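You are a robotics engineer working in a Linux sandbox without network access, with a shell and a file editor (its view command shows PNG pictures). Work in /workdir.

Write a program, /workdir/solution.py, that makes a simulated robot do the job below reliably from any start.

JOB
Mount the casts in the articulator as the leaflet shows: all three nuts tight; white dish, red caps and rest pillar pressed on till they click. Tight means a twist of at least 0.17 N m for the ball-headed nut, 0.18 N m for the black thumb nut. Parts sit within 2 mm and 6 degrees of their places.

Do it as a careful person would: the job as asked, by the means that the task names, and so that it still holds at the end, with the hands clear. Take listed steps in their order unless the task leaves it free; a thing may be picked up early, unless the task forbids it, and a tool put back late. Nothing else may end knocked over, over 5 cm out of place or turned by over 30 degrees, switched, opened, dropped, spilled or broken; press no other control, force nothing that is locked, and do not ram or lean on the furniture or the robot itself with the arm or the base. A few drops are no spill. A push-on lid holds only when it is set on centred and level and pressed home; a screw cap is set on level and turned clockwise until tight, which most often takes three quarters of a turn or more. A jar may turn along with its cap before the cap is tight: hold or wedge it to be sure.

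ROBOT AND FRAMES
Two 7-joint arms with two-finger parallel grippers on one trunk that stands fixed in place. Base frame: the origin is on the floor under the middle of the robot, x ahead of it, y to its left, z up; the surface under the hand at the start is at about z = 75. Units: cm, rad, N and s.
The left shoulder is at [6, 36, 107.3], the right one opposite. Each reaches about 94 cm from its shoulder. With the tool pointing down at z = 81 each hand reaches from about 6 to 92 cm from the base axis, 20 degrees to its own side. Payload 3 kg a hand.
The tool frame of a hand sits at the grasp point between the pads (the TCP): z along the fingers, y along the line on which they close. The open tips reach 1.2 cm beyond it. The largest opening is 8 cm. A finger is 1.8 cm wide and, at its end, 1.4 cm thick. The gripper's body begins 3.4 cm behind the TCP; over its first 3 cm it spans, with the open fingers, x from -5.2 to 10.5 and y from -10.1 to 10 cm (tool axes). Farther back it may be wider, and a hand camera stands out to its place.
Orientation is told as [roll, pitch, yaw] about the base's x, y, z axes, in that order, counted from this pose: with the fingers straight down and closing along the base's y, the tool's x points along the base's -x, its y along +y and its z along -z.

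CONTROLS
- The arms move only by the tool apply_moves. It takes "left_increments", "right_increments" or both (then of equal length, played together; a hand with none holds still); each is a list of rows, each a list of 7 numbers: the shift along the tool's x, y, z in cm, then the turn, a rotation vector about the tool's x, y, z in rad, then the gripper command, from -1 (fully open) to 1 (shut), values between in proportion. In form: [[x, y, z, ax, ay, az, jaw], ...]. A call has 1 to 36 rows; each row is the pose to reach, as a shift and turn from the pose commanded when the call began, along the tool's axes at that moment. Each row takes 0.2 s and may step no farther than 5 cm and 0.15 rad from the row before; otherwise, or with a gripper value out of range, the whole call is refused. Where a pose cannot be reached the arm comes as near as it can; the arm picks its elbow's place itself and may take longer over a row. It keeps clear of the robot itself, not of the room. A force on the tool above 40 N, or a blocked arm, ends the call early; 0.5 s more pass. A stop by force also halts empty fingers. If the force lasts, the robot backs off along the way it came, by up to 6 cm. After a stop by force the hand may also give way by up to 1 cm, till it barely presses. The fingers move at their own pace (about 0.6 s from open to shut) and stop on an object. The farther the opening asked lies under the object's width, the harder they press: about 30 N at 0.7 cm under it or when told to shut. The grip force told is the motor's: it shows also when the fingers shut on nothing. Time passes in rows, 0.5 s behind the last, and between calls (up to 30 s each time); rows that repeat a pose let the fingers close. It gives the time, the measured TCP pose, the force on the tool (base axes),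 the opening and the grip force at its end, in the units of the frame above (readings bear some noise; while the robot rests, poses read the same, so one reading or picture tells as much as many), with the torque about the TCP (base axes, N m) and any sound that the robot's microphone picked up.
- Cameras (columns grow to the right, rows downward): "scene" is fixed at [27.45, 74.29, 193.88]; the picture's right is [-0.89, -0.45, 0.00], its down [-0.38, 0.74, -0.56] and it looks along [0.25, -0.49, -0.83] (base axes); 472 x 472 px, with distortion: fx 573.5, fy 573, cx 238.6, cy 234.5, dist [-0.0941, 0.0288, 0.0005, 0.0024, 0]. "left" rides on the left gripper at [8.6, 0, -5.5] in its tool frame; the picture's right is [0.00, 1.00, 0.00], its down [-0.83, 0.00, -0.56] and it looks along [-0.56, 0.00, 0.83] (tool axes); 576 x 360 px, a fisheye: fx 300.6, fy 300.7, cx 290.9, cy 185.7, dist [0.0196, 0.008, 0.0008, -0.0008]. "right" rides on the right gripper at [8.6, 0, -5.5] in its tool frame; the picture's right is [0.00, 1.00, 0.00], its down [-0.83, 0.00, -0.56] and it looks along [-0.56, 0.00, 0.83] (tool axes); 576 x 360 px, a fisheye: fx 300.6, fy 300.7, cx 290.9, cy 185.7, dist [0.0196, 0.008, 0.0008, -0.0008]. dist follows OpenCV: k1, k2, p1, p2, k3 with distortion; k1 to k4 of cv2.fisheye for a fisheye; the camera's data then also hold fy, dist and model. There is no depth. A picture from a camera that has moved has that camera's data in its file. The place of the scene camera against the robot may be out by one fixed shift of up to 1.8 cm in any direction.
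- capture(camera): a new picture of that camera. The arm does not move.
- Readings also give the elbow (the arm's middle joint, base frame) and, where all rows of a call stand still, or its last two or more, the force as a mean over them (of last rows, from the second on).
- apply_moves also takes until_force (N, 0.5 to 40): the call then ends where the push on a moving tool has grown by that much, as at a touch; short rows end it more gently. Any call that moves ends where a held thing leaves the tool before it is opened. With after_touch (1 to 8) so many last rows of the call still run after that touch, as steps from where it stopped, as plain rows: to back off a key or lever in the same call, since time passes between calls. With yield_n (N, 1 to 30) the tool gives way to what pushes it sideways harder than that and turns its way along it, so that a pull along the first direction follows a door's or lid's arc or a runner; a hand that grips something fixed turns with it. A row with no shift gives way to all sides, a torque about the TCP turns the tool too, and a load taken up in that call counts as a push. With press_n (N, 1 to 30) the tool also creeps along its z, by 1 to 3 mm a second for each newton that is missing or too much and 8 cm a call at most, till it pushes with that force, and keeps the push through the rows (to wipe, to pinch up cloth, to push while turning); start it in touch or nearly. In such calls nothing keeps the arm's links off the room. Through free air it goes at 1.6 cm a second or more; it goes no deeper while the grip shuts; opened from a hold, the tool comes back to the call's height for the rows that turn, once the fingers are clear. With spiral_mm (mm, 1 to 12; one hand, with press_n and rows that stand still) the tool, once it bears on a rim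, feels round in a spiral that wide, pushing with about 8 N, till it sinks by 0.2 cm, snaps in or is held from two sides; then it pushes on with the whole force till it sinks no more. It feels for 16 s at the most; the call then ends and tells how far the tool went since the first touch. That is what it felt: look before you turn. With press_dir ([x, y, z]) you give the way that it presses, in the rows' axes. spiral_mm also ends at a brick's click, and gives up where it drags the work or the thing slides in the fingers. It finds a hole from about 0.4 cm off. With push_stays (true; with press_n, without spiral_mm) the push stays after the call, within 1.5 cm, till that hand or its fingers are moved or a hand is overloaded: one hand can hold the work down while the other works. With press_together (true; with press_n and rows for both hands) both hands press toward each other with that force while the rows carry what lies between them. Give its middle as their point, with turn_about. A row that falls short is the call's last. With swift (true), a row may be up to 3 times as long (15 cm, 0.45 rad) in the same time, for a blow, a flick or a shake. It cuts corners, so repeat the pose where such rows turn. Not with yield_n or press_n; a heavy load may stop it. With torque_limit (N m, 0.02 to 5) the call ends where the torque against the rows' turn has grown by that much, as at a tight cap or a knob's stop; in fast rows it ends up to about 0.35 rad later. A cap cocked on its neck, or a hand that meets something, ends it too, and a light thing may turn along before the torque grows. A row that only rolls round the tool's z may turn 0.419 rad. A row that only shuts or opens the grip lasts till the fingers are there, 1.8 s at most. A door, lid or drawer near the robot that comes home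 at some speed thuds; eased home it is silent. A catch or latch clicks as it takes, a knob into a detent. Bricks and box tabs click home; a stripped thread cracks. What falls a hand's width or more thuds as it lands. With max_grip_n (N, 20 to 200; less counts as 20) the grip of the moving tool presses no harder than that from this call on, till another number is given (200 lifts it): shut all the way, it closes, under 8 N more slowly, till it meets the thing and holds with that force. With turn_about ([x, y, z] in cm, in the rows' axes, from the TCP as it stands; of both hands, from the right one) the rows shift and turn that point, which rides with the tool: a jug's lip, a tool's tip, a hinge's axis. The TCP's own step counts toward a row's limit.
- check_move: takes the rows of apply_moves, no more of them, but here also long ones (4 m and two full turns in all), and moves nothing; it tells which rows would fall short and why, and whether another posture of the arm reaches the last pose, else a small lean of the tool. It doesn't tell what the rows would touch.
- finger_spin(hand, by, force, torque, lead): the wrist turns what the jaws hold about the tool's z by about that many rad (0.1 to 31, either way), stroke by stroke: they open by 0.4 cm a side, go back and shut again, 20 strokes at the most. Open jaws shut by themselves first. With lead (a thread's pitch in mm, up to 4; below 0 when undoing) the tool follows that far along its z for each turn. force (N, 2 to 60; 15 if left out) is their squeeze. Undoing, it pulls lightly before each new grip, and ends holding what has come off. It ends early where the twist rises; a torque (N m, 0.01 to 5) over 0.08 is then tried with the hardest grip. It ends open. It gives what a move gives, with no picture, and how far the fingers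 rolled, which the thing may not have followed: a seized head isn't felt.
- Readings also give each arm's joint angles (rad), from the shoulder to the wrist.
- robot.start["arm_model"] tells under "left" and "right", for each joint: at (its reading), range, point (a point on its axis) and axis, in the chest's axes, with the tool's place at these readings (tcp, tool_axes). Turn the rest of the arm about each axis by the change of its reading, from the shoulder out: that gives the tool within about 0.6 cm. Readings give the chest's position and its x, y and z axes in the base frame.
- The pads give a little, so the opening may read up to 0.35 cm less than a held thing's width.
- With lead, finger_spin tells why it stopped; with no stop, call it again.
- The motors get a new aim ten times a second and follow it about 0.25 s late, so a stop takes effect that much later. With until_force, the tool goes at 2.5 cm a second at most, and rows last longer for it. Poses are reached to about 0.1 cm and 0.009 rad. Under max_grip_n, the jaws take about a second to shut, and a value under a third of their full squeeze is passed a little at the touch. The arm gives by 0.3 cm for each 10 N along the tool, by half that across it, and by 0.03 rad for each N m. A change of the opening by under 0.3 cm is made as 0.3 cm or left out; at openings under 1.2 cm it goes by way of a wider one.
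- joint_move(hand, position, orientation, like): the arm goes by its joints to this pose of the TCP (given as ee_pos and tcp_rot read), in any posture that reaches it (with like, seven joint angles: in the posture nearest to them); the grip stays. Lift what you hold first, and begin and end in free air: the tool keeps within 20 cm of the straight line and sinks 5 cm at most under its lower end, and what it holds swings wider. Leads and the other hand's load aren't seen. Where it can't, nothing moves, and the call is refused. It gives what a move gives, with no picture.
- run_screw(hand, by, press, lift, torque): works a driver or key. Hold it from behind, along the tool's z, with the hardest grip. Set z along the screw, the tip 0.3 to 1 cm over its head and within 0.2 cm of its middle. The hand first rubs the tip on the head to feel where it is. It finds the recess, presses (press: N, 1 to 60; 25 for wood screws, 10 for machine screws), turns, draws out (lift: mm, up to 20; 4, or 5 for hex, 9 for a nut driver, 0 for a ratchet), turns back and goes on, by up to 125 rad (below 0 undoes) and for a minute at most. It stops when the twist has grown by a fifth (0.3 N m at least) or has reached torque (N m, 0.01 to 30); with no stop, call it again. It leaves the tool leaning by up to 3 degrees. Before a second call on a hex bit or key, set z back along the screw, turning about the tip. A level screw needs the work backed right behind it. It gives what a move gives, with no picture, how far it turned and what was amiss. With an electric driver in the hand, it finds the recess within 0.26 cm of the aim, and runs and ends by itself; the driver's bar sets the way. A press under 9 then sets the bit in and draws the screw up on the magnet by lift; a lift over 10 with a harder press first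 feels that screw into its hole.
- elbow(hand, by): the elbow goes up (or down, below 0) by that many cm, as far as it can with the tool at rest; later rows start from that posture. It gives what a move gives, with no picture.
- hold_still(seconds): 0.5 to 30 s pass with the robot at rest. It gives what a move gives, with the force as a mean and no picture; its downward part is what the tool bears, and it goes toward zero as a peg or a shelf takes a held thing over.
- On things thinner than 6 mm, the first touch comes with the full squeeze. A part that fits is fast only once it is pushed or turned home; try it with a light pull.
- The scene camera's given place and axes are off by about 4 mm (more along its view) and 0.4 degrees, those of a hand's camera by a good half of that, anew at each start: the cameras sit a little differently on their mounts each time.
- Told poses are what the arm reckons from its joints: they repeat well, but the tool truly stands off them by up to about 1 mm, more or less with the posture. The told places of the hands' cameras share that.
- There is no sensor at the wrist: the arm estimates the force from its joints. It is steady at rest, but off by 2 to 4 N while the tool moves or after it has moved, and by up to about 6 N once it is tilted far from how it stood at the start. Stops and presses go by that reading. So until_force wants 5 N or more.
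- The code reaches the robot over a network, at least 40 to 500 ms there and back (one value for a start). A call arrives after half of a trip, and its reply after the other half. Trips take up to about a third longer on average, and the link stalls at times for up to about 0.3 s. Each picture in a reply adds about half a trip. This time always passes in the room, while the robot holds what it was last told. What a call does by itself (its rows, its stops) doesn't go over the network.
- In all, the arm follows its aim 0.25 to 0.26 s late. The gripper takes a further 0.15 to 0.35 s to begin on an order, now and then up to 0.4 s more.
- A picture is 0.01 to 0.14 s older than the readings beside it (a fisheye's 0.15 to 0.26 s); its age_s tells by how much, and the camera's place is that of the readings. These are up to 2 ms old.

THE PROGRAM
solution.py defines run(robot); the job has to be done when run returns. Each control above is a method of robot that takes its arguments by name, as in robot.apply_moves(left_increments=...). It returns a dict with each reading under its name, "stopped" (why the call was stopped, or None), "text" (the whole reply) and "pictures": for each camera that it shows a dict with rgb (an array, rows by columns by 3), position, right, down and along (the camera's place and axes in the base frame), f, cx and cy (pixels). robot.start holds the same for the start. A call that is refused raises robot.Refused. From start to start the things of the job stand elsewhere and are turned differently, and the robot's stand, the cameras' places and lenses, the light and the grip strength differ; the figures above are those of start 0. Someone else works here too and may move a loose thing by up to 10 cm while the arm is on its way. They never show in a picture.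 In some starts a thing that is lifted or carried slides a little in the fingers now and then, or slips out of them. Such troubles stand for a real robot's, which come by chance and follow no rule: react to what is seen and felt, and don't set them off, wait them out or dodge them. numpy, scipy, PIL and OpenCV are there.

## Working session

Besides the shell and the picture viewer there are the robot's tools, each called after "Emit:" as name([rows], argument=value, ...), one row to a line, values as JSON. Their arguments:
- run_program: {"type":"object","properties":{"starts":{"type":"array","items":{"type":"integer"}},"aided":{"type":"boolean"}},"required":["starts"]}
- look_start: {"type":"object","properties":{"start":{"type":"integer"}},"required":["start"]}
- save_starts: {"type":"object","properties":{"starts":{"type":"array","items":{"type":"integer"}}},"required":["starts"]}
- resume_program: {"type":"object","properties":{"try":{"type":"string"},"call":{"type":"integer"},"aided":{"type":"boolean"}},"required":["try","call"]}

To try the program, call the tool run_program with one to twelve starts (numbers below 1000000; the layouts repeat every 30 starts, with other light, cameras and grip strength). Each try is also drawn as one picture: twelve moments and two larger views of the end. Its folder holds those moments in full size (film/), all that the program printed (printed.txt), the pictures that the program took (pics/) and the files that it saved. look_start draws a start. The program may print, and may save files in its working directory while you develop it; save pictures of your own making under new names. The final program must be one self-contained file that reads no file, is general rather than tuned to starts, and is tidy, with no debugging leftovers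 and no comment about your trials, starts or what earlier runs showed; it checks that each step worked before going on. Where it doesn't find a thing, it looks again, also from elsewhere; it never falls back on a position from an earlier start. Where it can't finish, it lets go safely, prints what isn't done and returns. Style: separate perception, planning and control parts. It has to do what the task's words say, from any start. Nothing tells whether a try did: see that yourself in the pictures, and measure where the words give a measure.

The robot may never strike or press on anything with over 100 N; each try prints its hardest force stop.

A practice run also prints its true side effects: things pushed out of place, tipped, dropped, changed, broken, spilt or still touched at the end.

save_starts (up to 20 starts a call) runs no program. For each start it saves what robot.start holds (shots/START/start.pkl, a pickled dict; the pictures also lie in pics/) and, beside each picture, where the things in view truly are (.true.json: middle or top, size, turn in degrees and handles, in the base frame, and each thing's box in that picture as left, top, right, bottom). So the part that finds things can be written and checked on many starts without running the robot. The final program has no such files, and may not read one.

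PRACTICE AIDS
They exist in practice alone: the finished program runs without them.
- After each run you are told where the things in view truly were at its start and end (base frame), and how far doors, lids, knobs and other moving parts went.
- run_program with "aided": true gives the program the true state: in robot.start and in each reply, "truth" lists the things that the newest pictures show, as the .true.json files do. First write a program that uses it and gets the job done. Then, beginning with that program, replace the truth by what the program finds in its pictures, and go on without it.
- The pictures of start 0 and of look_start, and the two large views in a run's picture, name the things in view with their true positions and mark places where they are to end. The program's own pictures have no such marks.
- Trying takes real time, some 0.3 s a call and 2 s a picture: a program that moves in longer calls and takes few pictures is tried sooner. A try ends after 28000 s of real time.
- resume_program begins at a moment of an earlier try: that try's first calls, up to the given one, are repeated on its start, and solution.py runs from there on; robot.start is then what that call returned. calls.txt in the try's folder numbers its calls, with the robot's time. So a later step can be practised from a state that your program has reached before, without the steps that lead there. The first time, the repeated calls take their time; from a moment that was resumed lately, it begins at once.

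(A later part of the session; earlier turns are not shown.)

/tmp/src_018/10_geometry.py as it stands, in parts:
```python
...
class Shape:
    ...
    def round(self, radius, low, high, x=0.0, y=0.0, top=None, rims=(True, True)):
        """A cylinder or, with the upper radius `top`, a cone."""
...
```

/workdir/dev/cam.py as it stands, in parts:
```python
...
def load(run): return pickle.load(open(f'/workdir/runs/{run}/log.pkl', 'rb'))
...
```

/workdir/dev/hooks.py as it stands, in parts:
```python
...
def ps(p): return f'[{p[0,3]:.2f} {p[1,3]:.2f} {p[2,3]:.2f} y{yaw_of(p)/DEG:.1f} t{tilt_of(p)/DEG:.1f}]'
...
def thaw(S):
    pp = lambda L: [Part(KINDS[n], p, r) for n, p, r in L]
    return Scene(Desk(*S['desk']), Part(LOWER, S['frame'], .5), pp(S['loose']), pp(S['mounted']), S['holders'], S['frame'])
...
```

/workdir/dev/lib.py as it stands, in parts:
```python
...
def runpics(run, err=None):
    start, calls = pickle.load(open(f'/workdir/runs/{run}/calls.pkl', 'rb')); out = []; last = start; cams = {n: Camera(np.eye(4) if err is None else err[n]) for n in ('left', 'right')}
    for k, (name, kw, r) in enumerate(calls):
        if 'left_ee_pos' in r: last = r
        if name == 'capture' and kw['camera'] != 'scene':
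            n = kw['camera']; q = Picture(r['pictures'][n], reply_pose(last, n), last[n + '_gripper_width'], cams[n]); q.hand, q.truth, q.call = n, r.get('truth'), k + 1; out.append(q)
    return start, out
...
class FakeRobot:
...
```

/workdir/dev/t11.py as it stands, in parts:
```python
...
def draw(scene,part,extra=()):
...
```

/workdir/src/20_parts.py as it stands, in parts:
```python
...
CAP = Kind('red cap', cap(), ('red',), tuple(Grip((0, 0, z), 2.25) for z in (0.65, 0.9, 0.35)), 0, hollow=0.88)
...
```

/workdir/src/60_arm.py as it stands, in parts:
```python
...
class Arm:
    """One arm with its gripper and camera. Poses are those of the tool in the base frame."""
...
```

```bash
cd /workdir/dev; cat > t14.py <<'E'
from t10 import *
import t11
st,P=runpics('008_start30'); scene=thaw(pickle.load(open('/tmp/scene_008_start30.pkl','rb'))); arms=[Arm(FakeRobot(st),n) for n in('left','right')]
for p in scene.loose: print(p.kind.name,ps(p.pose),round(p.rating,2))
cv2.imwrite('/workdir/view/a.png',t11.draw(scene,[p for p in scene.loose if p.kind is CAP][0]))
E
python3 t14.py
```

```text
upper frame [71.60 -16.45 76.65 y90.7 t6.9] 0.6
blue cast [55.45 17.67 75.58 y-79.0 t14.5] 0.54
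yellow cast [72.87 31.52 75.90 y-83.4 t1.6] 0.56
orange plate [58.52 39.27 75.80 y-72.4 t0.0] 0.59
blue plate [60.93 31.59 75.80 y-60.2 t0.0] 0.69
wax bite [58.74 5.64 75.12 y-150.5 t2.9] 0.54
post [81.69 34.88 75.84 y-84.4 t2.6] 0.43
post [81.11 41.47 75.80 y-80.7 t0.0] 0.32
brace [82.80 27.09 76.68 y-82.7 t1.0] 0.49
pin [82.25 -30.57 76.02 y140.6 t0.1] 0.35
thumb nut [59.73 -23.14 75.80 y-90.2 t0.0] 0.48
ball-headed nut [53.00 -21.99 75.04 y-92.6 t0.0] 0.6
ball-headed nut [63.38 -32.16 75.89 y-96.2 t4.4] 0.52
white dish [54.96 -31.23 77.20 y80.9 t180.0] 0.64
rest pillar [68.29 -43.73 75.73 y-180.0 t90.0] 0.44
red cap [87.24 -30.16 75.92 y-146.2 t55.3] 0.42
red cap [90.40 -25.73 76.52 y-158.8 t173.7] 0.36
```

Emit:
run_program(starts=[2,4,6,7], aided=true)

```text
start 2: the program ran to its end; ended at 3401 s after 615 calls; force stops 0; side effects: none; picture: runs/019_start2/film.png
truly, at the start (base frame, cm): lower articulator frame middle [67.6, 7.6, 76.5], turned -78.0 degrees; square post middle [70.4, 41.7, 80.2], turned -90.0 degrees; square post middle [70.3, 35.2, 80.2], turned -90.0 degrees; cross brace middle [70.2, 27.2, 77.0], turned -90.0 degrees; blue mounting plate middle [74.2, 52.2, 75.8], turned 67.0 degrees; yellow mounted cast middle [60.5, 32.8, 77.6], turned -90.0 degrees; red wax bite middle [56.9, 23.6, 76.3], turned 17.0 degrees; blue mounted cast middle [89.9, 39.2, 77.1], turned -2.0 degrees; orange mounting plate middle [44.2, 10.3, 76.4], turned -62.0 degrees; upper articulator frame middle [62.3, -12.9, 77.7], turned -100.0 degrees; incisal pin middle [72.5, -30.5, 82.1], turned -90.0 degrees; ball-headed nut middle [54.9, -38.7, 76.4], turned 153.0 degrees; ball-headed nut middle [46.7, -7.6, 77.2], turned -16.0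 degrees; black thumb nut middle [54.2, 12.7, 75.6], turned 148.0 degrees; white incisal dish middle [46.1, 1.6, 75.7], turned 31.0 degrees; red joint cap middle [75.4, -10.8, 76.5], turned 70.0 degrees
truly, at the end (base frame, cm): lower articulator frame middle [59.6, 3.9, 76.5], turned -79.0 degrees; square post middle [64.5, 9.6, 81.0], turned 8.0 degrees; square post middle [65.0, 1.4, 80.8], turned 147.0 degrees; cross brace middle [65.2, 5.1, 84.0], turned -82.0 degrees; blue mounting plate middle [74.2, 52.2, 75.8], turned 67.0 degrees; yellow mounted cast middle [60.5, 32.8, 77.6], turned -90.0 degrees; red wax bite middle [56.9, 23.6, 76.3], turned 17.0 degrees; blue mounted cast middle [89.9, 39.2, 77.1], turned -2.0 degrees; orange mounting plate middle [44.2, 10.3, 76.4], turned -62.0 degrees; upper articulator frame middle [62.3, -12.9, 77.7], turned -100.0 degrees; incisal pin middle [72.5, -30.5, 82.1], turned -90.0 degrees; ball-headed nut middle [65.8, 0.6, 85.9], turned 105.0 degrees; ball-headed nut middle [64.7, 9.6, 85.8], turned -8.0 degrees; black thumb nut middle [54.2, 12.7, 75.6], turned 148.0 degrees; white incisal dish middle [53.8, 2.7, 77.3], turned -48.0 degrees; red joint cap middle [75.4, -10.8, 76.5], turned 70.0 degrees
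Trying again: the post has slipped out of the fingers.
Trying again: the post is not where it was.
Trying again: the post is not where it was.
Trying again: the brace did not go into its place.
Trying again: the brace did not go into its place.
Trying again: the ball-headed nut is not home.
Trying again: the ball-headed nut is not home.
Trying again: the ball-headed nut is not home.
Trying again: the ball-headed nut is not home.
Trying again: the ball-headed nut is not home.
Trying again: the ball-headed nut is not home.
Trying again: the ball-headed nut is not home.
Trying again: the ball-headed nut is not home.
Stopped: the ball-headed nut is not home. Not done: ball-headed nut, blue plate, yellow cast, wax bite, blue cast, orange plate, upper frame, pin, thumb nut, red cap, red cap, rest pillar.

start 4: the program ran to its end; ended at 2021 s after 764 calls; force stops 1, the hardest at 40 N; side effects: none; picture: runs/019_start4/film.png
truly, at the start (base frame, cm): lower articulator frame middle [77.2, 7.5, 76.5], turned -92.0 degrees; square post middle [82.5, 43.0, 80.2], turned -90.0 degrees; square post middle [82.5, 36.5, 80.2], turned -90.0 degrees; cross brace middle [82.5, 28.5, 77.0], turned -90.0 degrees; blue mounting plate middle [71.6, 52.5, 75.8], turned -55.0 degrees; yellow mounted cast middle [72.8, 34.0, 77.6], turned -90.0 degrees; red wax bite middle [55.7, 25.9, 76.3], turned -21.0 degrees; blue mounted cast middle [93.1, 46.9, 77.1], turned 77.0 degrees; orange mounting plate middle [63.3, 10.5, 76.4], turned 36.0 degrees; upper articulator frame middle [77.5, -18.3, 77.5], turned 90.0 degrees; incisal pin middle [81.9, -30.2, 82.1], turned -90.0 degrees; ball-headed nut middle [61.9, -31.2, 77.2], turned 82.0 degrees; ball-headed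 nut middle [62.2, -41.5, 76.4], turned 65.0 degrees; black thumb nut middle [53.6, -30.1, 76.2], turned -111.0 degrees; white incisal dish middle [55.1, 15.5, 75.7], turned 2.0 degrees; red joint cap middle [57.4, 0.7, 75.7], turned -35.0 degrees
truly, at the end (base frame, cm): lower articulator frame middle [61.0, 9.1, 76.5], turned -91.0 degrees; square post middle [66.8, 4.4, 81.0], turned -95.0 degrees; square post middle [66.9, 13.6, 81.0], turned -95.0 degrees; cross brace middle [66.8, 9.0, 84.0], turned -90.0 degrees; blue mounting plate middle [61.2, 9.0, 77.4], turned -91.0 degrees; yellow mounted cast middle [61.0, 9.0, 79.4], turned -92.0 degrees; red wax bite middle [60.7, 9.0, 81.4], turned -92.0 degrees; blue mounted cast middle [60.9, 9.0, 83.7], turned -92.0 degrees; orange mounting plate middle [61.2, 9.0, 86.7], turned 180.0 degrees; upper articulator frame middle [61.0, 9.0, 87.3], turned -91.0 degrees; incisal pin middle [54.8, 9.2, 84.1], turned -38.0 degrees; ball-headed nut middle [66.8, 4.4, 85.8], turned 61.0 degrees; black thumb nut middle [61.2, 9.0, 87.9], turned 57.0 degrees; white incisal dish middle [55.0, 9.2, 77.3], turned -59.0 degrees; red joint cap middle [66.9, 13.5, 87.9], turned -115.0 degrees; red joint cap middle [71.7, -2.9, 75.7], turned 43.0 degrees
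Trying again: the post has slipped out of the fingers.
Trying again: the blue cast has moved.
Trying again: the pin has slipped out of the fingers.
Trying again: the red cap has turned in the fingers.
Trying again: the red cap has turned in the fingers.
Trying again: the red cap has turned in the fingers.
Trying again: the red cap has turned in the fingers.
Trying again: the red cap has turned in the fingers.
Trying again: the red cap has turned in the fingers.
Trying again: the red cap has turned in the fingers.
Trying again: the red cap has turned in the fingers.
Trying again: the red cap has turned in the fingers.
Trying again: the red cap has turned in the fingers.
Stopped: the red cap has turned in the fingers. Not done: red cap, rest pillar.

start 6: the program ran to its end; ended at 1336 s after 588 calls; force stops 0; side effects: none; picture: runs/019_start6/film.png
truly, at the start (base frame, cm): lower articulator frame middle [74.1, 5.5, 76.5], turned -90.0 degrees; square post middle [79.9, 47.4, 80.2], turned -88.0 degrees; square post middle [80.2, 40.9, 80.2], turned -88.0 degrees; cross brace middle [80.5, 32.9, 77.0], turned -88.0 degrees; blue mounting plate middle [55.4, 29.3, 76.6], turned -166.0 degrees; yellow mounted cast middle [70.6, 38.0, 77.6], turned -88.0 degrees; red wax bite middle [90.6, 38.8, 75.5], turned -173.0 degrees; blue mounted cast middle [58.1, 11.1, 77.1], turned -2.0 degrees; orange mounting plate middle [73.3, 16.7, 76.4], turned 172.0 degrees; upper articulator frame middle [75.9, -11.2, 76.8], turned 176.0 degrees; incisal pin middle [82.0, -28.0, 82.1], turned -94.0 degrees; ball-headed nut middle [56.7, -9.3, 77.2], turned -97.0 degrees; ball-headed nut middle [57.4, -38.0, 76.4], turned -164.0 degrees; black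 thumb nut middle [72.5, -40.6, 75.6], turned -20.0 degrees; white incisal dish middle [54.3, -17.5, 76.3], turned -92.0 degrees; red joint cap middle [55.9, -27.0, 76.5], turned -67.0 degrees
truly, at the end (base frame, cm): lower articulator frame middle [62.0, 3.6, 76.5], turned -75.0 degrees; square post middle [66.9, 9.3, 81.2], turned -75.0 degrees; square post middle [68.7, -4.0, 76.6], turned -91.0 degrees; cross brace middle [70.3, 5.5, 83.5], turned -51.0 degrees; blue mounting plate middle [55.4, 29.3, 76.6], turned -166.0 degrees; yellow mounted cast middle [70.6, 38.0, 77.6], turned -88.0 degrees; red wax bite middle [90.6, 38.8, 75.5], turned -173.0 degrees; blue mounted cast middle [73.4, -25.7, 77.9], turned -90.0 degrees; orange mounting plate middle [72.9, 16.4, 76.4], turned 176.0 degrees; upper articulator frame middle [75.9, -11.2, 76.8], turned 176.0 degrees; incisal pin middle [82.0, -28.0, 82.1], turned -94.0 degrees; ball-headed nut middle [67.6, 8.9, 86.0], turned -21.0 degrees; ball-headed nut middle [68.6, 0.6, 79.5], turned 113.0 degrees; black thumb nut middle [72.5, -40.6, 75.6], turned -20.0 degrees; white incisal dish middle [56.3, 2.0, 77.3], turned 109.0 degrees; red joint cap middle [55.9, -27.0, 76.5], turned -67.0 degrees
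Trying again: the post has slipped out of the fingers.
Trying again: the post is not where it was.
Trying again: the brace did not go into its place.
Trying again: the ball-headed nut is not home.
Trying again: the hands had no room to move the ball-headed nut.
Trying again: the hands had no room to move the ball-headed nut.
Trying again: the hands had no room to move the ball-headed nut.
Trying again: the hands had no room to move the ball-headed nut.
Trying again: the ball-headed nut is not home.
Trying again: the ball-headed nut is not where it was.
Stopped: the ball-headed nut was not found. Not done: ball-headed nut, blue plate, yellow cast, wax bite, blue cast, orange plate, upper frame, pin, thumb nut, red cap, red cap, rest pillar.

start 7: the program ran to its end; ended at 1071 s after 593 calls; force stops 0; side effects: none; picture: runs/019_start7/film.png
truly, at the start (base frame, cm): lower articulator frame middle [74.4, 10.1, 76.5], turned -99.0 degrees; square post middle [81.9, 44.5, 80.2], turned -89.0 degrees; square post middle [82.0, 38.0, 80.2], turned -89.0 degrees; cross brace middle [82.0, 30.0, 77.0], turned -89.0 degrees; blue mounting plate middle [73.7, 53.2, 75.8], turned -120.0 degrees; yellow mounted cast middle [72.2, 35.4, 77.6], turned -89.0 degrees; red wax bite middle [92.0, 42.0, 75.5], turned -51.0 degrees; blue mounted cast middle [56.6, 47.8, 77.9], turned 143.0 degrees; orange mounting plate middle [61.3, 0.5, 76.4], turned 7.0 degrees; upper articulator frame middle [71.9, -13.9, 77.8], turned 7.0 degrees; incisal pin middle [82.5, -30.5, 82.1], turned -90.0 degrees; ball-headed nut middle [62.5, -18.8, 77.2], turned 105.0 degrees; ball-headed nut middle [52.1, -15.8, 76.4], turned -58.0 degrees; black thumb nut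 middle [58.1, 8.2, 75.6], turned 105.0 degrees; white incisal dish middle [84.5, -37.1, 75.7], turned -48.0 degrees; red joint cap middle [56.2, -29.1, 76.5], turned -171.0 degrees
truly, at the end (base frame, cm): lower articulator frame middle [64.8, 1.9, 76.5], turned -90.0 degrees; square post middle [81.9, 44.5, 80.2], turned -89.0 degrees; square post middle [61.1, 28.6, 76.6], turned -29.0 degrees; cross brace middle [82.0, 30.0, 77.0], turned -89.0 degrees; blue mounting plate middle [73.7, 53.2, 75.8], turned -120.0 degrees; yellow mounted cast middle [72.2, 35.4, 77.6], turned -89.0 degrees; red wax bite middle [92.0, 42.0, 75.5], turned -51.0 degrees; blue mounted cast middle [56.6, 47.8, 77.9], turned 143.0 degrees; orange mounting plate middle [65.7, -40.7, 76.4], turned -44.0 degrees; upper articulator frame middle [71.9, -13.9, 77.8], turned 7.0 degrees; incisal pin middle [82.5, -30.5, 82.1], turned -90.0 degrees; ball-headed nut middle [62.5, -18.8, 77.2], turned 105.0 degrees; ball-headed nut middle [52.1, -15.8, 76.4], turned -58.0 degrees; black thumb nut middle [58.1, 8.2, 75.6], turned 105.0 degrees; white incisal dish middle [58.9, 1.9, 77.3], turned -71.0 degrees; red joint cap middle [56.2, -29.1, 76.5], turned -171.0 degrees
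Trying again: the white dish has moved.
Trying again: the post has slipped out of the fingers.
Trying again: the post has moved.
Trying again: the post has moved.
Trying again: the post could not be turned upright.
Trying again: the post could not be turned upright.
Trying again: the post could not be turned upright.
Trying again: the post could not be turned upright.
Trying again: the post could not be turned upright.
Stopped: the post could not be turned upright. Not done: post, post, brace, ball-headed nut, ball-headed nut, blue plate, yellow cast, wax bite, blue cast, orange plate, upper frame, pin, thumb nut, red cap, red cap, rest pillar.
```

```bash
cd /workdir; cat dev/lg.sh; W=210 dev/lg.sh 019_start2 0 330 'hover|frame 0|plan none|calibrated|  seat' | head -150
```

```text
#!/bin/bash
# lg.sh run from to [grep -E pattern to drop]
awk -v a=$2 -v b=$3 '{n=substr($1,2)+0; if(n>=a&&n<=b) print}' runs/$1/log.txt | grep -Ev "${4:-^$}" | sed -E "s/^\[([0-9]+) [0-9]+s\] +/\1 /; s/; the commanded pose is now the measured one//; s/'hardest press[^']*',? ?//; s/'stops so far[^']*',? ?//; s/, /,/g; s/\.0([],) ])/\1/g; s/stopped in row/row/; s/ \((left|right) hand\)//" | cut -c1-${W:-170}
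27 scene 38s (39,-55) lower fr 0.45 67,8 | upper fr 0.63 62,-13 t6 | blue cas 0.35 90,40 | yellow c 0.71 60,33 | orange p 0.61 44,10 t9 | blue pla 0.63 74,52 | wax bite 0.46 57,24 | post 0.51 70,35 | post 0.50 
27 site 0s [67.70 7.63 75.01 y-78.5 t0] -> [59.85 4.00 75.00 y-78.5 t0]
27 in the way 4s rest pillar
27 plan 0.2s right stop [49.35 -19.45 75.89 y0 t7.5]->[49.35 -19.70 75.80 y0 t0] open 3.18 at [0,0.48,3.27] lean 28.35 45 yaw 178.97 90.0
31 find rest pillar 1.1s 0.31 [58.27 -3.12 75.73 y92.1 t90] mid [56.33,-3.2,75.73] 0.84 []
31 plan 0.7s right stop [59.32 -27.38 76.53 y-150 t90]->[59.32 -27.38 76.53 y-150 t90] open 3.18 at [0,0.92,2.9] lean 0.03 0 yaw 2.41 -60.0
33 recheck 0.31 [56.37,-3.35,75.73] [58.31 -3.27 75.73 y-87.7 t90]
36 lower False [-0.02,0,0.01] [0.1,-0,-0.4]  [1.9,0.2,0.5]
38 picked 1.35 27.8 hold-plan [-0.03,0.02,-0] [0.1,0,-0.4]
40 lower True [0.01,0.04,0.77] [-0.1,-0.2,0] [32.63 -15.14 1.49 y-71.1 t90.1] [1.8,-0.6,0.4]
42 in the way 0s None
42 plan 0.0s left direct open 8 at [0,1.6,1.3] lean 0.04 0 yaw 11.5 11.5
47 find lower frame 1.0s 0.53 [67.92 7.72 75.01 y-78.7 t0.1] mid [67.69,7.67,76.56] 0.24 [([67.6,7.6,76.5],-78,0)]
47 plan 0.0s left direct open 8 at [0,1.6,1.3] lean 0.07 0 yaw 11.3 11.5
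49 recheck 0.53 [67.6,7.68,76.56] [67.84 7.73 75.01 y-78.9 t0.1]
52 lower False [0.04,0,-0.01] [0.3,-0.2,-0.1]  [-1,0.7,1.1]
54 picked 6.6 28.3 hold-plan [0.03,-0,0.01] [0.2,0.3,0.1]
56 lower True [0.07,-0.03,0.84] [0.1,0,-0.2] [2.16 -8.52 0.02 y0.1 t0.4] [-0.4,0.5,-5.7]
71 == 0 white dish t 172.7
71 plan 0.3s right direct open 4.6 at [0,0,1.6] lean 6.95 0.05 yaw 89.92 11.54
75 find white dish 1.0s 0.46 [46.03 1.61 75.00 y179.7 t0] mid [46.03,1.61,75.7] 0.22 [([46.1,1.6,75.7],31,0)]
75 plan 0.2s right direct open 4.6 at [0,0,1.6] lean 0.02 0.05 yaw 89.75 11.54
77 recheck 0.46 [46.02,1.61,75.7] [46.02 1.61 75.00 y179.6 t0]
80 lower False [-0.09,-0.02,-0] [0,0.2,0]  [1.9,-1,0.3]
82 picked 2.73 27.7 hold-plan [-0.02,-0,0.02] [0.1,0,0]
84 held 0.53 g-1 [0.07,0.06,0.06] [-0.1,0.4,0] [([53.8,2.7,85.1],-47,0)] [53.61,2.77,85.01]
86 held 0.65 g-0.6 [0.1,0.07,0.06] [0.1,0.5,-0] [([53.8,2.7,78.9],-47,0)] [53.58,2.73,78.82]
89 lower True [0,0.03,0.61] [-0.1,-0.1,0] [-0.02 -6.19 1.81 y-180 t0.1] [0.8,-0.5,0]
90 HEARD snap
90 press 20 [] None [-0.02 -6.20 1.63 y179.9 t0.4] 78.18 [-6.2,-5.8,19.9] [0.03,0.19,-0.1] ['heard: snap']
94 mounted 0.83 n197 g0.2 [-0.00 -6.16 1.64 y-180 t0.3] meant [0.00 -6.20 1.60 y180 t0] [([0.07,-6.08,2.45],-47,0)]
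94 == 1 post t 214.5
94 plan 0.0s left direct open 3.4 at [0,0,6.3] lean 0.06 0.08 yaw 2.26 11.53
96 joint_move None None [0.07 -6.16 7.56 y89.6 t0.7] 8 [1.3,-0.5,0.2]
101 find post 0.7s 0.28 [70.41 35.32 75.80 y-90.6 t0.1] mid [70.41,35.33,80.1] 0.26 [([70.3,35.2,80.2],-90,0)]
101 plan 0.0s left direct open 3.4 at [0,0,6.3] lean 0.07 0.08 yaw -90.57 11.53
103 recheck 0.28 [70.43,35.32,80.1] [70.42 35.31 75.80 y-91 t0.2]
106 lower False [0.02,0.02,0.03] [-0,0.1,-0.1]  [-0.5,0.3,1.8]
108 picked 1.55 28.1 hold-plan [-0.01,0.01,0.04] [-0,0.1,-0.1]
111 INJECTED drop post [68.72 28.16 86.79 y150.8 t179.7]
111 !! SETBACK Setback('the post has slipped out of the fingers')
114 plan 0.2s left stop [50.13 51.65 75.80 y-60 t90]->[50.13 51.65 75.80 y-60 t90] open 3.4 at [-0,-0.6,2.4] lean 0 0 yaw 0 30.0
118 find post 0.7s 0.10 [61.65 28.16 75.92 y-31.4 t0.1] mid [61.65,28.16,80.22] 7.92 []
118 find post 0.9s 0.36 [59.81 28.13 76.65 y-93.7 t89.9] mid [64.11,28.12,76.65] 4.59 [([63.8,28.1,76.6],-90,90)]
122 find post 0.7s 0.39 [59.81 28.19 76.81 y-84.9 t91.3] mid [64.11,28.24,76.72] 0.14 [([63.8,28.1,76.6],-90,90)]
122 plan 0.1s left stop [49.35 38.80 75.80 y180 t0]->[49.35 38.80 75.80 y180 t0] open 3.4 at [-0,-1.03,6.16] lean 38.99 52.5 yaw 2.09 -90.0
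124 recheck 0.39 [64.12,28.25,76.72] [59.82 28.21 76.82 y-85.4 t91.4]
127 lower False [-0.01,-0.01,-0.04] [0.1,0.2,0.2]  [-1.3,0,1.1]
129 picked 1.55 27.5 hold-plan [0.03,0.03,-0.03] [-0.3,0.2,0]
131 lower True [0.04,-0.01,1.16] [0.2,-0.1,0.1] [-36.22 -3.14 1.31 y-101.2 t0.6] [-0.1,0.1,3.3]
133 plan 0.0s left direct open 3.4 at [0,0,6.3] lean 0 0.08 yaw -90 11.53
137 find post 0.5s 0.18 [49.48 38.66 75.80 y-0.1 t0.1] mid [49.48,38.66,80.1] 0.19 [([49.3,38.6,80.1],179,180)]
137 find post 0.4s 0.18 [49.48 38.66 75.80 y-0.1 t0.1] mid [49.48,38.66,80.1] 0.19 [([49.3,38.6,80.1],179,180)]
141 find post 0.5s 0.24 [49.44 38.75 75.80 y1.5 t0] mid [49.44,38.75,80.1] 0.11 [([49.3,38.6,80.1],179,180)]
145 find post 0.5s 0.18 [49.48 38.69 75.82 y0.1 t0] mid [49.48,38.69,80.12] 0.07 [([49.3,38.6,80.1],179,180)]
145 find post 0.5s 0.18 [49.48 38.69 75.82 y0.1 t0] mid [49.48,38.69,80.12] 0.07 [([49.3,38.6,80.1],179,180)]
149 find post 0.4s 0.25 [49.38 38.71 75.80 y0.2 t0.1] mid [49.38,38.71,80.1] 0.07 [([49.3,38.6,80.1],179,180)]
149 !! SETBACK Setback('the post is not where it was')
149 plan 0.0s left direct open 3.4 at [0,0,6.3] lean 1.31 0.08 yaw -92.97 11.53
153 find post 0.5s 0.34 [70.49 41.83 75.80 y0.8 t0.1] mid [70.49,41.83,80.1] 0.26 [([70.4,41.7,80.2],-90,0)]
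153 plan 0.0s left direct open 3.4 at [0,0,6.3] lean 0.07 0.08 yaw -89.23 11.53
155 recheck 0.34 [70.49,41.83,80.1] [70.49 41.82 75.80 y0.3 t0.1]
158 lower False [0,-0.06,-0.03] [-0,0.1,-0.2]  [-1.4,0.7,0.9]
160 picked 1.57 28.2 hold-plan [0.04,0.01,-0.03] [-0.1,0,0.3]
162 held 0.58 g-0.4 [-0.14,0.12,-0] [0.6,-2.5,1.4] [([64.3,9.6,86.6],12,1)] [64.4,9.66,86.51]
164 held 0.59 g-0 [0.02,-0.06,0.01] [0.1,0.1,-1.6] [([64.5,9.5,83.5],13,2)] [64.55,9.65,83.34]
167 lower True [0.08,0.04,0.46] [-0,-0.5,0.2] [-4.61 5.74 1.76 y-179.8 t0.5] [1.1,-1.7,0.1]
170 mounted 0.64 n116 g-0.1 [-4.62 5.53 1.58 y-179.4 t0.5] meant [-4.60 5.60 1.70 y180 t0] [([-4.55,5.46,6.11],12,0)]
170 == 2 post t 379.8
195 find post 3.3s 0.50 [49.41 38.73 75.80 y-91.9 t0] mid [49.41,38.73,80.1] False [([49.3,38.6,80.1],179,180)]
195 plan 0.0s left direct open 3.4 at [0,0,6.3] lean 0.02 0.04 yaw -91.95 11.48
200 find post 0.5s 0.17 [49.45 38.67 75.80 y-90.7 t0] mid [49.45,38.68,80.1] 0.07 [([49.3,38.6,80.1],179,180)]
200 find post 0.4s 0.17 [49.45 38.67 75.80 y-90.7 t0] mid [49.45,38.68,80.1] 0.07 [([49.3,38.6,80.1],179,180)]
204 find post 0.4s 0.31 [49.40 38.69 75.80 y0.5 t0.1] mid [49.4,38.69,80.1] 0.04 [([49.3,38.6,80.1],179,180)]
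208 find post 0.5s 0.17 [49.49 38.69 75.81 y-89.7 t0.1] mid [49.48,38.68,80.11] 0.08 [([49.3,38.6,80.1],179,180)]
208 find post 0.5s 0.17 [49.49 38.69 75.81 y-89.7 t0.1] mid [49.48,38.68,80.11] 0.08 [([49.3,38.6,80.1],179,180)]
212 find post 0.4s 0.28 [49.41 38.70 75.80 y-0.3 t0] mid [49.42,38.7,80.1] 0.02 [([49.3,38.6,80.1],179,180)]
212 !! SETBACK Setback('the post is not where it was')
237 find post 3.2s 0.48 [49.41 38.74 75.80 y-91.9 t0.1] mid [49.4,38.74,80.1] False [([49.3,38.6,80.1],179,180)]
237 plan 0.0s left direct open 3.4 at [0,0,6.3] lean 0.08 0.04 yaw -1.86 11.48
242 find post 0.5s 0.25 [49.41 38.70 75.81 y-90.9 t0.1] mid [49.41,38.7,80.11] 0.04 [([49.3,38.6,80.1],179,180)]
242 plan 0.0s left direct open 3.4 at [0,0,6.3] lean 0.08 0.04 yaw -0.94 11.48
244 recheck 0.25 [49.41,38.7,80.14] [49.41 38.70 75.84 y-90.6 t0.1]
247 lower False [0.02,-0.07,0] [0.4,0.1,-0.1]  [-2.2,0.9,0]
249 picked 1.55 27.5 hold-plan [0.01,-0.04,0] [0.4,-0.1,-0.1]
251 held 0.51 g0.1 [-0.06,0.06,-0.04] [0,-1.3,1] [([66.2,0.6,86.3],-169,180)] [66.33,0.72,86.37]
253 held 0.56 g0.3 [-0.06,0.05,-0.06] [0.1,-0.8,0.7] [([66.2,0.5,83.1],-168,179)] [66.36,0.6,83.24]
257 lower True [0.05,-0.04,0.53] [0.2,-0.4,-0] [4.63 5.68 1.83 y-0 t0.4] [-2.4,0.7,-0.8]
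260 mounted 0.54 n122 g-0 [4.59 5.63 1.70 y1.5 t0.6] meant [4.60 5.60 1.70 y0 t0] [([4.58,5.42,6.01],-168,180)]
260 == 3 brace t 568.8
260 plan 0.0s left direct open 3.8 at [0,0,1.2] lean 4.29 0.05 yaw -90.48 -78.58
262 joint_move None None [4.66 5.53 14.85 y90.7 t0.8] 8 [0.1,0.3,0.6]
263 joint_move None None [4.72 5.58 14.81 y90.7 t0.7] 8 [-1.2,0,-1]
264 joint_move None None [4.67 5.59 14.83 y90.7 t0.9] 8 [-4,0.5,-1]
268 find brace 0.8s 0.53 [70.36 27.30 76.38 y-90.5 t0.1] mid [70.36,27.3,76.77] 0.14 [([70.3,27.2,77],-91,0)]
268 plan 0.0s left direct open 3.8 at [0,0,1] lean 0.09 0.05 yaw -90.53 -78.58
270 recheck 0.53 [70.4,27.3,76.83] [70.40 27.30 76.44 y-90.6 t0.2]
273 lower False [-0.01,-0.02,-0.12] [-0,0,-0]  [-1.1,-0.9,1.9]
275 picked 1.93 28 hold-plan [0.02,0,-0.04] [-0,0,-0]
277 held 0.62 g-0.2 [-0.05,0.16,0.02] [0.3,0.3,0.1] [([65.5,5,89.7],-78,0)] [65.63,5.09,89.53]
279 held 0.65 g-0.2 [-0.06,0.15,0.02] [0.3,0.4,0.1] [([65.4,5.2,86.7],-78,0)] [65.53,5.21,86.51]
282 lower True [0.05,-0.07,1.19] [-0.2,-0,-0] [0.08 5.64 9.37 y-0 t0.2] [-1.6,-1,0.1]
283 press 10 ['spiral_mm'] None [0.32 5.72 9.36 y-0.5 t0.2] 85.23 [-2.2,2,7.2] [-0.31,-0.37,0.09] ['the left tool went since the first touch: [0.04,-0.21,0.02]']
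286 held 0.64 g-0 [-0.04,-0.06,0.08] [-0.1,-7.6,0] [([65.4,5.2,89.8],-79,8)] [65.54,5.17,89.58]
288 held 0.65 g-0 [-0.03,-0.02,-0] [0.1,-7.6,0] [([65.4,5.2,86.8],-79,1)] [65.52,5.18,86.56]
291 lower True [0.05,-0.03,1.16] [-0.7,-0.1,0.2] [0.05 5.64 9.34 y0.2 t0.7] [-1.1,1.6,0]
292 press 10 ['spiral_mm'] None [-0.03 5.86 9.33 y-0.7 t0.1] 85.21 [-3.1,0.4,8] [-0.15,-0.28,0.17] ['the left tool went since the first touch: [0.17,0.16,0.02]']
295 held 0.54 g-0.2 [-0.1,-0.01,0.03] [-0,-6.3,-0.3] [([65.3,5.1,89.8],-78,9)] [65.54,5.07,89.57]
297 held 0.53 g-0.2 [-0.11,0.01,0.02] [0.1,-5.7,-0.4] [([65.4,5.2,86.8],-79,2)] [65.62,5.21,86.52]
300 lower True [0.03,0.05,1.97] [0.3,0.2,-0.2] [-0.20 5.63 10.15 y-0.2 t0.3] [-2.1,-0.2,-1.5]
301 press 10 ['spiral_mm'] None [-0.12 5.99 10.09 y-0.5 t0.3] 86.03 [-2.7,0,8.6] [0.21,-0.35,0.12] ['the left tool went since the first touch: [0.3,0.09,-0.01]']
305 held 0.68 g0.1 [0.08,-0,-0] [-0.1,1.8,0] [([65.3,5.3,89.9],-79,1)] [65.51,5.3,89.65]
307 held 0.62 g0.2 [0.07,0,-0.03] [-0,1.6,0.1] [([65.3,5.2,86.8],-79,1)] [65.51,5.22,86.55]
310 lower True [0.06,-0.02,1.11] [-0.6,-0.3,0.2] [0.19 5.66 9.29 y0.2 t0.7] [-2.1,-0.7,-0.2]
311 press 10 ['spiral_mm'] None [0.09 5.82 9.25 y0.2 t0.2] 85.13 [-4,-0.7,6.6] [0.08,-0.58,-0.08] ['the left tool went since the first touch: [0.16,0.19,0]']
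313 !! SETBACK Setback('the brace did not go into its place')
315 lower True [-0.04,0.02,1.95] [0.1,-0.1,0.3] [-20.49 14.80 2.69 y-11.6 t11.1] [-0.9,-0.9,1.9]
317 plan 0.0s left direct open 3.8 at [0,0,1] lean 11.12 0.08 yaw -90.52 -78.61
321 find brace 0.8s 0.50 [70.45 27.26 76.48 y-90.3 t0.1] mid [70.45,27.26,76.87] 0.14 [([70.3,27.2,77],-90,0)]
321 plan 0.0s left direct open 3.8 at [0,0,0.7] lean 0.08 0.08 yaw -90.32 -78.61
323 recheck 0.5 [70.45,27.24,76.87] [70.45 27.24 76.48 y-90.4 t0.1]
326 lower False [-0.01,0,-0.04] [0.3,0.2,-0.1]  [0.1,0,2]
328 picked 1.93 28.5 hold-plan [-0.02,0,-0.03] [-0.2,-0.3,-0.1]
330 held 0.58 g-0.2 [-0.04,0.12,0.05] [0.3,-0.2,0.2] [([65.6,5.1,89.8],-79,0)] [65.73,5.16,89.69]
```

View /workdir/runs/019_start2/film.png

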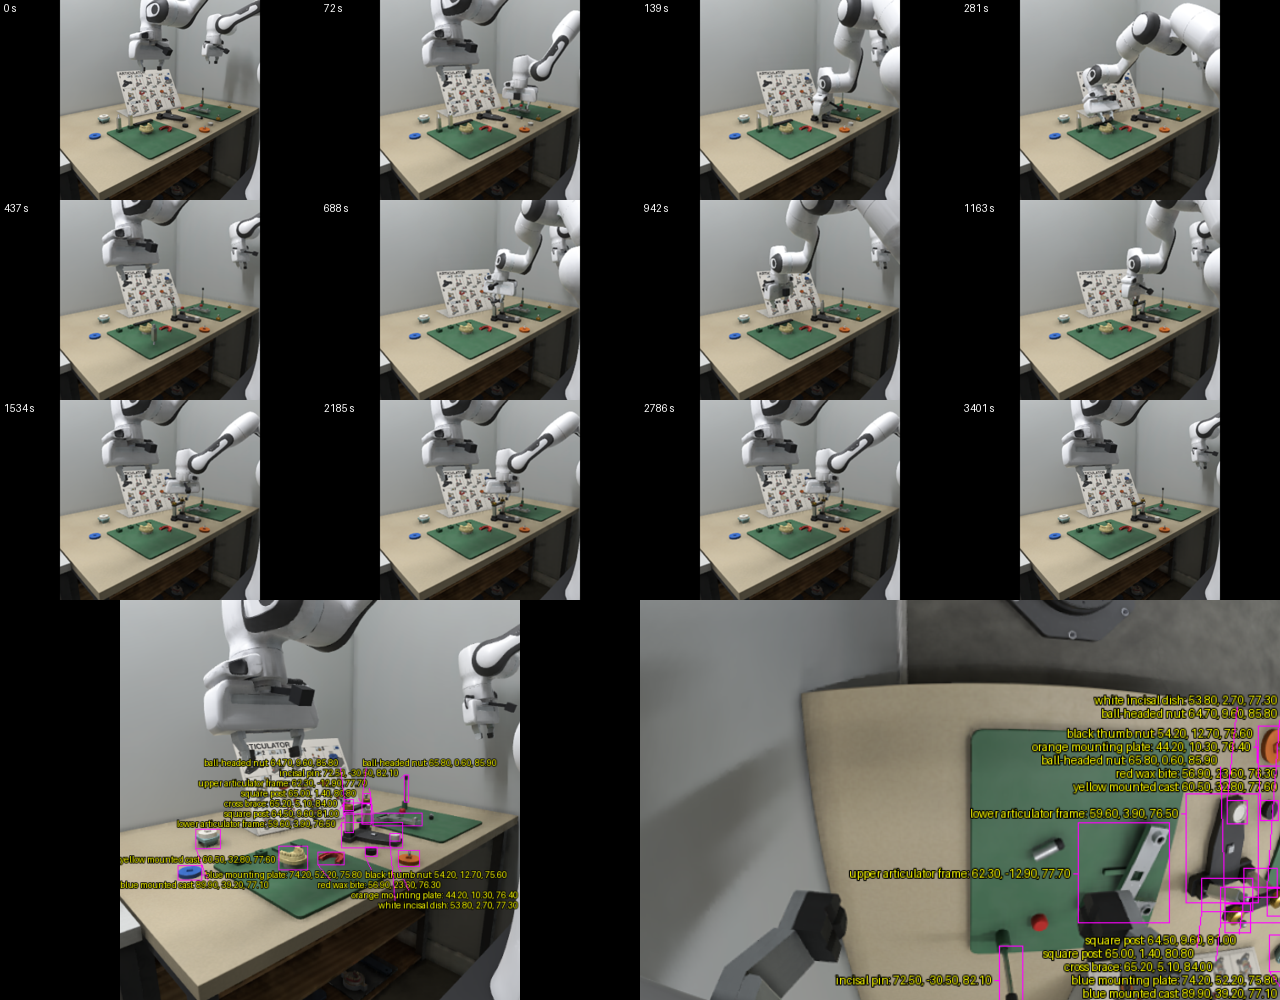

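```bash
cd /workdir; echo START6; W=190 dev/lg.sh 019_start6 0 600 'hover|frame 0|plan none|calibrated|  seat|joint_move|lower False' | sed -n '/== 1 post/,/== 3/p' | head -60; echo START7;  W=190 dev/lg.sh 019_start7 0 330 'hover|frame 0|plan none|calibrated|  seat|joint_move|lower False' | sed -n '/== 0/,$p' | head -70
```

```text
START6
101 == 1 post t 194.7
101 plan 0.0s left direct open 3.4 at [0,0,6.3] lean 0.06 0.02 yaw -86.64 -0.1
105 find post 0.6s 0.24 [80.23 40.72 75.82 y-86.3 t0] mid [80.23,40.72,80.12] 0.16 [([80.2,40.9,80.2],-88,0)]
105 plan 0.0s left direct open 3.4 at [0,0,6.3] lean 0.04 0.02 yaw -86.29 -0.1
107 recheck 0.24 [80.23,40.72,80.1] [80.22 40.71 75.80 y-86.7 t0.1]
112 picked 1.55 39.8 hold-plan [0.06,0,0.03] [-0,0.1,0]
115 INJECTED drop post [74.87 28.98 86.73 y-139.8 t179.7]
115 !! SETBACK Setback('the post has slipped out of the fingers')
118 plan 0.2s left stop [54.05 43.30 76.60 y-90 t90]->[54.05 43.30 76.60 y-90 t90] open 3.4 at [-0,-0.6,6] lean 0 0 yaw 0 0.0
122 find post 0.6s 0.07 [61.17 18.71 75.00 y-31.3 t0] mid [61.17,18.7,79.3] 17.38 []
122 find post 0.6s 0.07 [61.17 18.71 75.00 y-31.3 t0] mid [61.17,18.7,79.3] 17.38 []
126 find post 0.6s 0.17 [74.60 29.85 75.96 y-81.6 t0] mid [74.6,29.86,80.26] 3.76 [([74.8,29.2,80.1],-87,0)]
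126 find post 0.6s 0.17 [74.60 29.85 75.96 y-81.6 t0] mid [74.6,29.86,80.26] 3.76 [([74.8,29.2,80.1],-87,0)]
126 !! SETBACK Setback('the post is not where it was')
126 plan 0.0s left direct open 3.4 at [0,0,6.3] lean 0.03 0.02 yaw -88.29 -0.1
130 find post 0.6s 0.34 [79.93 47.31 75.80 y2.5 t0.1] mid [79.94,47.31,80.1] 0.14 [([79.9,47.4,80.2],-88,0)]
130 plan 0.0s left direct open 3.4 at [0,0,6.3] lean 0.07 0.02 yaw 2.55 -0.1
132 recheck 0.34 [79.94,47.3,80.1] [79.93 47.30 75.80 y3 t0.1]
137 picked 1.55 39.7 hold-plan [0.01,0.01,0.04] [-0.1,-0,-0.4]
139 held 0.64 g0.1 [-0.04,0.01,-0.03] [0.2,0.1,0.1] [([65.9,9.7,86.7],-90,0)] [65.89,9.64,86.64]
141 held 0.68 g0.1 [0,-0,-0.02] [-0.1,-0,-0.7] [([65.9,9.6,83.5],-90,0)] [65.92,9.57,83.44]
144 lower True [0.01,0.03,0.38] [-0.1,-0.1,-0.1] [-4.62 5.62 1.68 y89.9 t0.1] [-0.7,2.1,0.8]
147 mounted 0.74 n117 g-0.1 [-4.58 5.55 1.57 y88.5 t0.5] meant [-4.60 5.60 1.70 y90 t0] [([-4.69,5.63,6.01],-91,0)]
147 == 2 post t 273.0
172 find post 3.1s 0.43 [74.85 18.73 75.82 y-23.1 t83.3] mid [76.41,22.71,76.32] False [([76.3,22.7,76.3],92,100)]
172 plan 0.0s left stop [58.35 43.30 75.80 y-150 t0]->[58.35 43.30 75.80 y-150 t0] open 3.4 at [-0,-1.03,6.16] lean 30.86 52.5 yaw 67.98 -60.0
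180 find post 0.5s 0.30 [75.06 18.77 75.58 y-16.9 t80.4] mid [76.41,22.79,76.3] 0.08 [([76.3,22.7,76.3],92,100)]
180 plan 0.1s left stop [58.35 43.30 75.80 y-150 t0]->[58.35 43.30 75.80 y-150 t0] open 3.4 at [-0,-1.03,6.16] lean 27.89 52.5 yaw 72.1 -60.0
182 recheck 0.3 [76.22,22.8,76.51] [74.85 18.77 75.90 y-18.1 t81.9]
187 picked 1.53 39.7 hold-plan [-0.02,0.04,0] [-0.4,0.1,0.2]
191 lower True [0.04,0.01,0.94] [-0.1,0.1,0] [-38.41 -1.93 0.97 y-59.8 t0.3] [-1.8,1.5,1]
193 plan 0.0s left direct open 3.4 at [0,0,6.3] lean 0 0.04 yaw 30 0.02
197 find post 0.5s 0.27 [58.52 42.96 76.01 y-58.9 t0] mid [58.52,42.96,80.31] 0.43 [([58.6,43,80.1],-59,180)]
197 plan 0.0s left direct open 3.4 at [0,0,6.3] lean 0.03 0.04 yaw 31.12 0.02
199 recheck 0.27 [58.54,42.95,80.28] [58.54 42.95 75.98 y-58.9 t0]
204 picked 1.56 40.5 hold-plan [0.02,-0.03,0] [0.3,0.2,-0]
206 held 0.57 g0 [-0.09,-0.01,-0.04] [0.2,-1.8,-0.2] [([66,0.4,86.3],-90,180)] [66.02,0.32,86.51]
208 held 0.61 g0.1 [-0.08,-0.04,-0.05] [0.3,-1.6,-0.6] [([65.9,0.3,83.2],-90,178)] [65.92,0.26,83.4]
211 lower True [0.14,-0.04,0.61] [0.1,-0.2,-0] [4.63 5.76 1.91 y-0 t0.2] [-1.7,1.4,1.4]
214 mounted 0.65 n127 g0.1 [4.55 5.66 1.81 y-0.7 t1.4] meant [4.60 5.60 1.70 y0 t0] [([4.45,5.55,5.95],-91,180)]
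214 == 3 brace t 382.6
START7
71 == 0 white dish t 154.7
71 plan 0.3s right direct open 4.6 at [0.07,0.07,1.59] lean 5.41 7.47 yaw 82.9 -0.15
77 find white dish 0.9s 0.40 [84.50 -37.02 75.00 y-90.4 t0] mid [84.5,-37.02,75.7] 0.21 [([84.5,-37.1,75.7],-48,0)]
77 plan 0.2s right direct open 3.5 at [0.21,-0.12,1.94] lean 15.02 14.97 yaw 59.56 -0.15
79 !! SETBACK Setback('the white dish has moved')
79 plan 0.3s right direct open 4.6 at [0.29,-0.08,1.75] lean 0.02 0.03 yaw 74.56 -0.15
83 find white dish 0.8s 0.43 [76.76 -39.87 75.00 y-83 t0] mid [76.76,-39.87,75.7] 8.25 [([76.8,-39.9,75.7],-47,0)]
87 find white dish 0.9s 0.41 [76.78 -39.86 75.00 y-95.8 t0] mid [76.78,-39.86,75.7] 0.02 [([76.8,-39.9,75.7],-47,0)]
87 plan 0.2s right direct open 4.6 at [0,0,1.6] lean 0.04 0.03 yaw 39.16 -0.15
89 recheck 0.41 [76.78,-39.86,75.7] [76.78 -39.86 75.00 y-111.5 t0.1]
94 picked 2.69 44.7 hold-plan [-0.04,0,0.03] [-0.1,0.2,-0.2]
96 held 0.50 g-0.2 [0.13,0.04,0.06] [-0.1,0.5,0] [([58.8,2,85.2],-71,0)] [58.75,2,85.14]
98 held 0.57 g0.7 [0.14,0.05,0.05] [-0,0.4,0] [([58.8,1.9,79],-71,0)] [58.82,1.96,78.92]
101 lower True [-0.02,0.03,0.52] [-0.2,-0,-0.3] [-0.02 -6.22 1.72 y-45.3 t0.2] [-0.4,-0.3,1.7]
102 HEARD snap
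102 press 20 [] None [-0.05 -6.17 1.62 y-45.3 t0.2] 78.23 [-7.8,-5.9,19.7] [-0.01,0.29,-0.06] ['heard: snap']
106 mounted 0.69 n198 g0.2 [-0.01 -6.20 1.63 y-45 t0.2] meant [0.00 -6.20 1.60 y-45 t0] [([0.05,-6.11,2.34],-71,0)]
106 == 1 post t 220.3
106 plan 0.0s left direct open 3.4 at [-0,-0.04,6.3] lean 5.24 7.49 yaw 4.26 -0.06
113 find post 0.6s 0.35 [81.98 38.01 75.80 y-89.2 t0.1] mid [81.98,38,80.1] 0.43 [([82,38,80.2],-89,0)]
113 plan 0.0s left direct open 3.4 at [-0,-0.04,6.3] lean 7.49 7.49 yaw 0.76 -0.06
115 recheck 0.35 [81.98,38,80.1] [81.98 38.00 75.80 y-89 t0.1]
120 picked 1.55 45.2 hold-plan [0.03,0.03,-0.03] [-0.4,0.1,-0.5]
123 INJECTED drop post [76.58 23.21 86.64 y-2.9 t172.4]
123 !! SETBACK Setback('the post has slipped out of the fingers')
126 plan 0.2s left stop [58.90 24.58 76.60 y-30 t90]->[58.90 24.58 76.60 y-30 t90] open 3.4 at [-0,-0.6,6] lean 0 0 yaw 0 60.0
130 find post 0.8s 0.13 [82.08 23.44 75.80 y-85.2 t0] mid [82.08,23.44,80.1] 6.51 []
130 find post 0.6s 0.32 [75.76 31.96 76.63 y-170.4 t89.8] mid [76.3,27.69,76.64] 4.5 [([76.2,27.9,76.6],17,90)]
134 find post 0.7s 0.32 [75.73 31.90 76.66 y-171 t90.3] mid [76.28,27.63,76.63] 0.07 [([76.2,27.9,76.6],17,90)]
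134 plan 0.1s left stop [61.05 28.30 75.80 y180 t0]->[61.05 28.30 75.80 y180 t0] open 3.4 at [-0,-1.03,6.16] lean 37.81 52.5 yaw -82.1 -90.0
136 !! SETBACK Setback('the post has moved')
136 plan 0.1s left stop [61.05 28.30 75.80 y180 t0]->[61.05 28.30 75.80 y180 t0] open 3.4 at [-0,-1.03,6.16] lean 37.81 52.5 yaw -82.1 -90.0
140 find post 0.7s 0.37 [75.71 31.88 76.60 y-172.5 t90] mid [76.28,27.62,76.6] 0.04 [([76.2,27.9,76.6],17,90)]
140 plan 0.0s left stop [61.05 28.30 75.80 y180 t0]->[61.05 28.30 75.80 y180 t0] open 3.4 at [-0,-1.03,6.16] lean 37.53 52.5 yaw -82.46 -90.0
142 !! SETBACK Setback('the post has moved')
142 plan 0.2s left stop [61.05 32.60 76.60 y180 t90]->[61.05 32.60 76.60 y180 t90] open 3.4 at [-0,-0.6,6] lean 0.04 0 yaw -82.46 -90.0
146 find post 0.5s 0.33 [75.72 31.89 76.60 y-172.6 t90] mid [76.27,27.63,76.6] 0.01 [([76.2,27.9,76.6],17,90)]
146 plan 0.2s left stop [61.05 32.60 76.60 y180 t90]->[61.05 32.60 76.60 y180 t90] open 3.4 at [-0,-0.6,6] lean 0.05 0 yaw -82.6 -90.0
148 recheck 0.33 [76.26,27.64,76.6] [75.70 31.90 76.60 y-172.6 t90]
153 picked 1.54 44.6 hold-plan [0.08,-0.04,-0.01] [-0.1,-0.1,-0.4]
155 lower True [0.03,0.03,0.78] [0.1,-0.1,0.2] [-30.76 -4.02 1.63 y-89.1 t90] [0.4,-1.1,0.8]
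157 plan 0.2s left stop [61.05 32.60 76.60 y180 t90]->[61.05 32.60 76.60 y180 t90] open 3.4 at [-0,-0.6,6] lean 0 0 yaw -90 -90.0
161 find post 0.5s 0.29 [61.12 32.66 76.72 y177 t90.7] mid [61.08,28.36,76.67] 0.09 [([61.1,28.7,76.6],24,90)]
161 plan 0.2s left stop [61.05 32.60 76.60 y180 t90]->[61.05 32.60 76.60 y180 t90] open 2.8 at [-0,-0.6,6] lean 2.53 0 yaw -90.6 -90.0
163 recheck 0.29 [61.08,28.37,76.64] [61.11 32.67 76.66 y177.4 t90.3]
168 picked 1.54 45.1 hold-plan [0.01,0.04,-0.01] [0.2,-0,0.4]
170 lower True [0.13,-0.01,0.8] [-0,0.2,0.1] [-30.65 -3.84 1.64 y-90.6 t90] [-0.6,0.1,0.1]
172 plan 0.2s left stop [61.05 32.60 76.60 y180 t90]->[61.05 32.60 76.60 y180 t90] open 3.4 at [-0,-0.6,6] lean 0 0 yaw -90 -90.0
176 find post 0.6s 0.27 [61.09 32.61 76.60 y179.9 t90] mid [61.08,28.31,76.6] 0.03 [([61.1,28.6,76.6],-29,90)]
176 plan 0.2s left stop [61.05 32.60 76.60 y180 t90]->[61.05 32.60 76.60 y180 t90] open 3.4 at [-0,-0.6,6] lean 0.04 0 yaw -90.12 -90.0
178 recheck 0.27 [61.08,28.3,76.6] [61.09 32.60 76.61 y179.8 t90]
183 picked 1.54 44.9 hold-plan [0.1,0.02,-0.01] [0.3,0,0.2]
185 lower True [-0.03,-0.01,0.8] [0,-0.2,0.1] [-30.74 -4.01 1.64 y-90.1 t90] [0.2,-0.8,0]
187 plan 0.2s left stop [61.05 32.60 76.60 y180 t90]->[61.05 32.60 76.60 y180 t90] open 3.4 at [-0,-0.6,6] lean 0 0 yaw -90 -90.0
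191 find post 0.6s 0.27 [60.99 32.73 76.60 y-179.3 t90] mid [61.04,28.43,76.6] 0.13 [([61,28.7,76.6],-32,90)]
191 plan 0.2s left stop [61.05 32.60 76.60 y180 t90]->[61.05 32.60 76.60 y180 t90] open 3.4 at [-0,-0.6,6] lean 0.03 0 yaw -89.29 -90.0
193 recheck 0.27 [61.06,28.45,76.6] [61.01 32.74 76.60 y-179.4 t90]
198 picked 1.54 45.3 hold-plan [0.03,-0.02,-0] [0.4,-0,-0.1]
200 lower True [0.06,-0.03,0.79] [0.1,-0,-0] [-30.64 -3.95 1.63 y-90.2 t90] [1,0.5,0.7]
202 plan 0.2s left stop [61.05 32.60 76.60 y180 t90]->[61.05 32.60 76.60 y180 t90] open 3.4 at [-0,-0.6,6] lean 0 0 yaw -90 -90.0
206 find post 0.5s 0.29 [61.14 32.60 76.77 y179.5 t91.3] mid [61.13,28.3,76.67] 0.1 [([61.1,28.6,76.6],-22,90)]
206 plan 0.2s left stop [61.05 32.60 76.60 y180 t90]->[61.05 32.60 76.60 y180 t90] open 3.4 at [-0,-0.6,6] lean 1.38 0 yaw -90.1 -90.0
208 recheck 0.29 [61.14,28.3,76.66] [61.11 32.59 76.76 y179.9 t91.3]
213 picked 1.54 44.9 hold-plan [-0.03,-0.02,0.01] [0.1,-0,-0.2]
215 lower True [0.06,0,0.91] [0.1,0,0.3] [-30.62 -3.98 1.75 y-89.5 t90] [0.4,-0.1,1.5]
217 plan 0.2s left stop [61.05 32.60 76.60 y180 t90]->[61.05 32.60 76.60 y180 t90] open 3.4 at [-0,-0.6,6] lean 0 0 yaw -90 -90.0
221 find post 0.6s 0.29 [61.04 32.61 76.71 y177.2 t90.6] mid [61.05,28.31,76.67] 0.07 [([61.1,28.6,76.6],8,90)]
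221 plan 0.2s left stop [61.05 32.60 76.60 y180 t90]->[61.05 32.60 76.60 y180 t90] open 2.3 at [-0,-0.6,6] lean 3.08 0 yaw -89.8 -90.0
223 recheck 0.29 [61.07,28.31,76.7] [61.06 32.61 76.78 y176.1 t91.1]
228 picked 1.54 44.8 hold-plan [0.09,0,-0.03] [0.1,-0.4,0]
```

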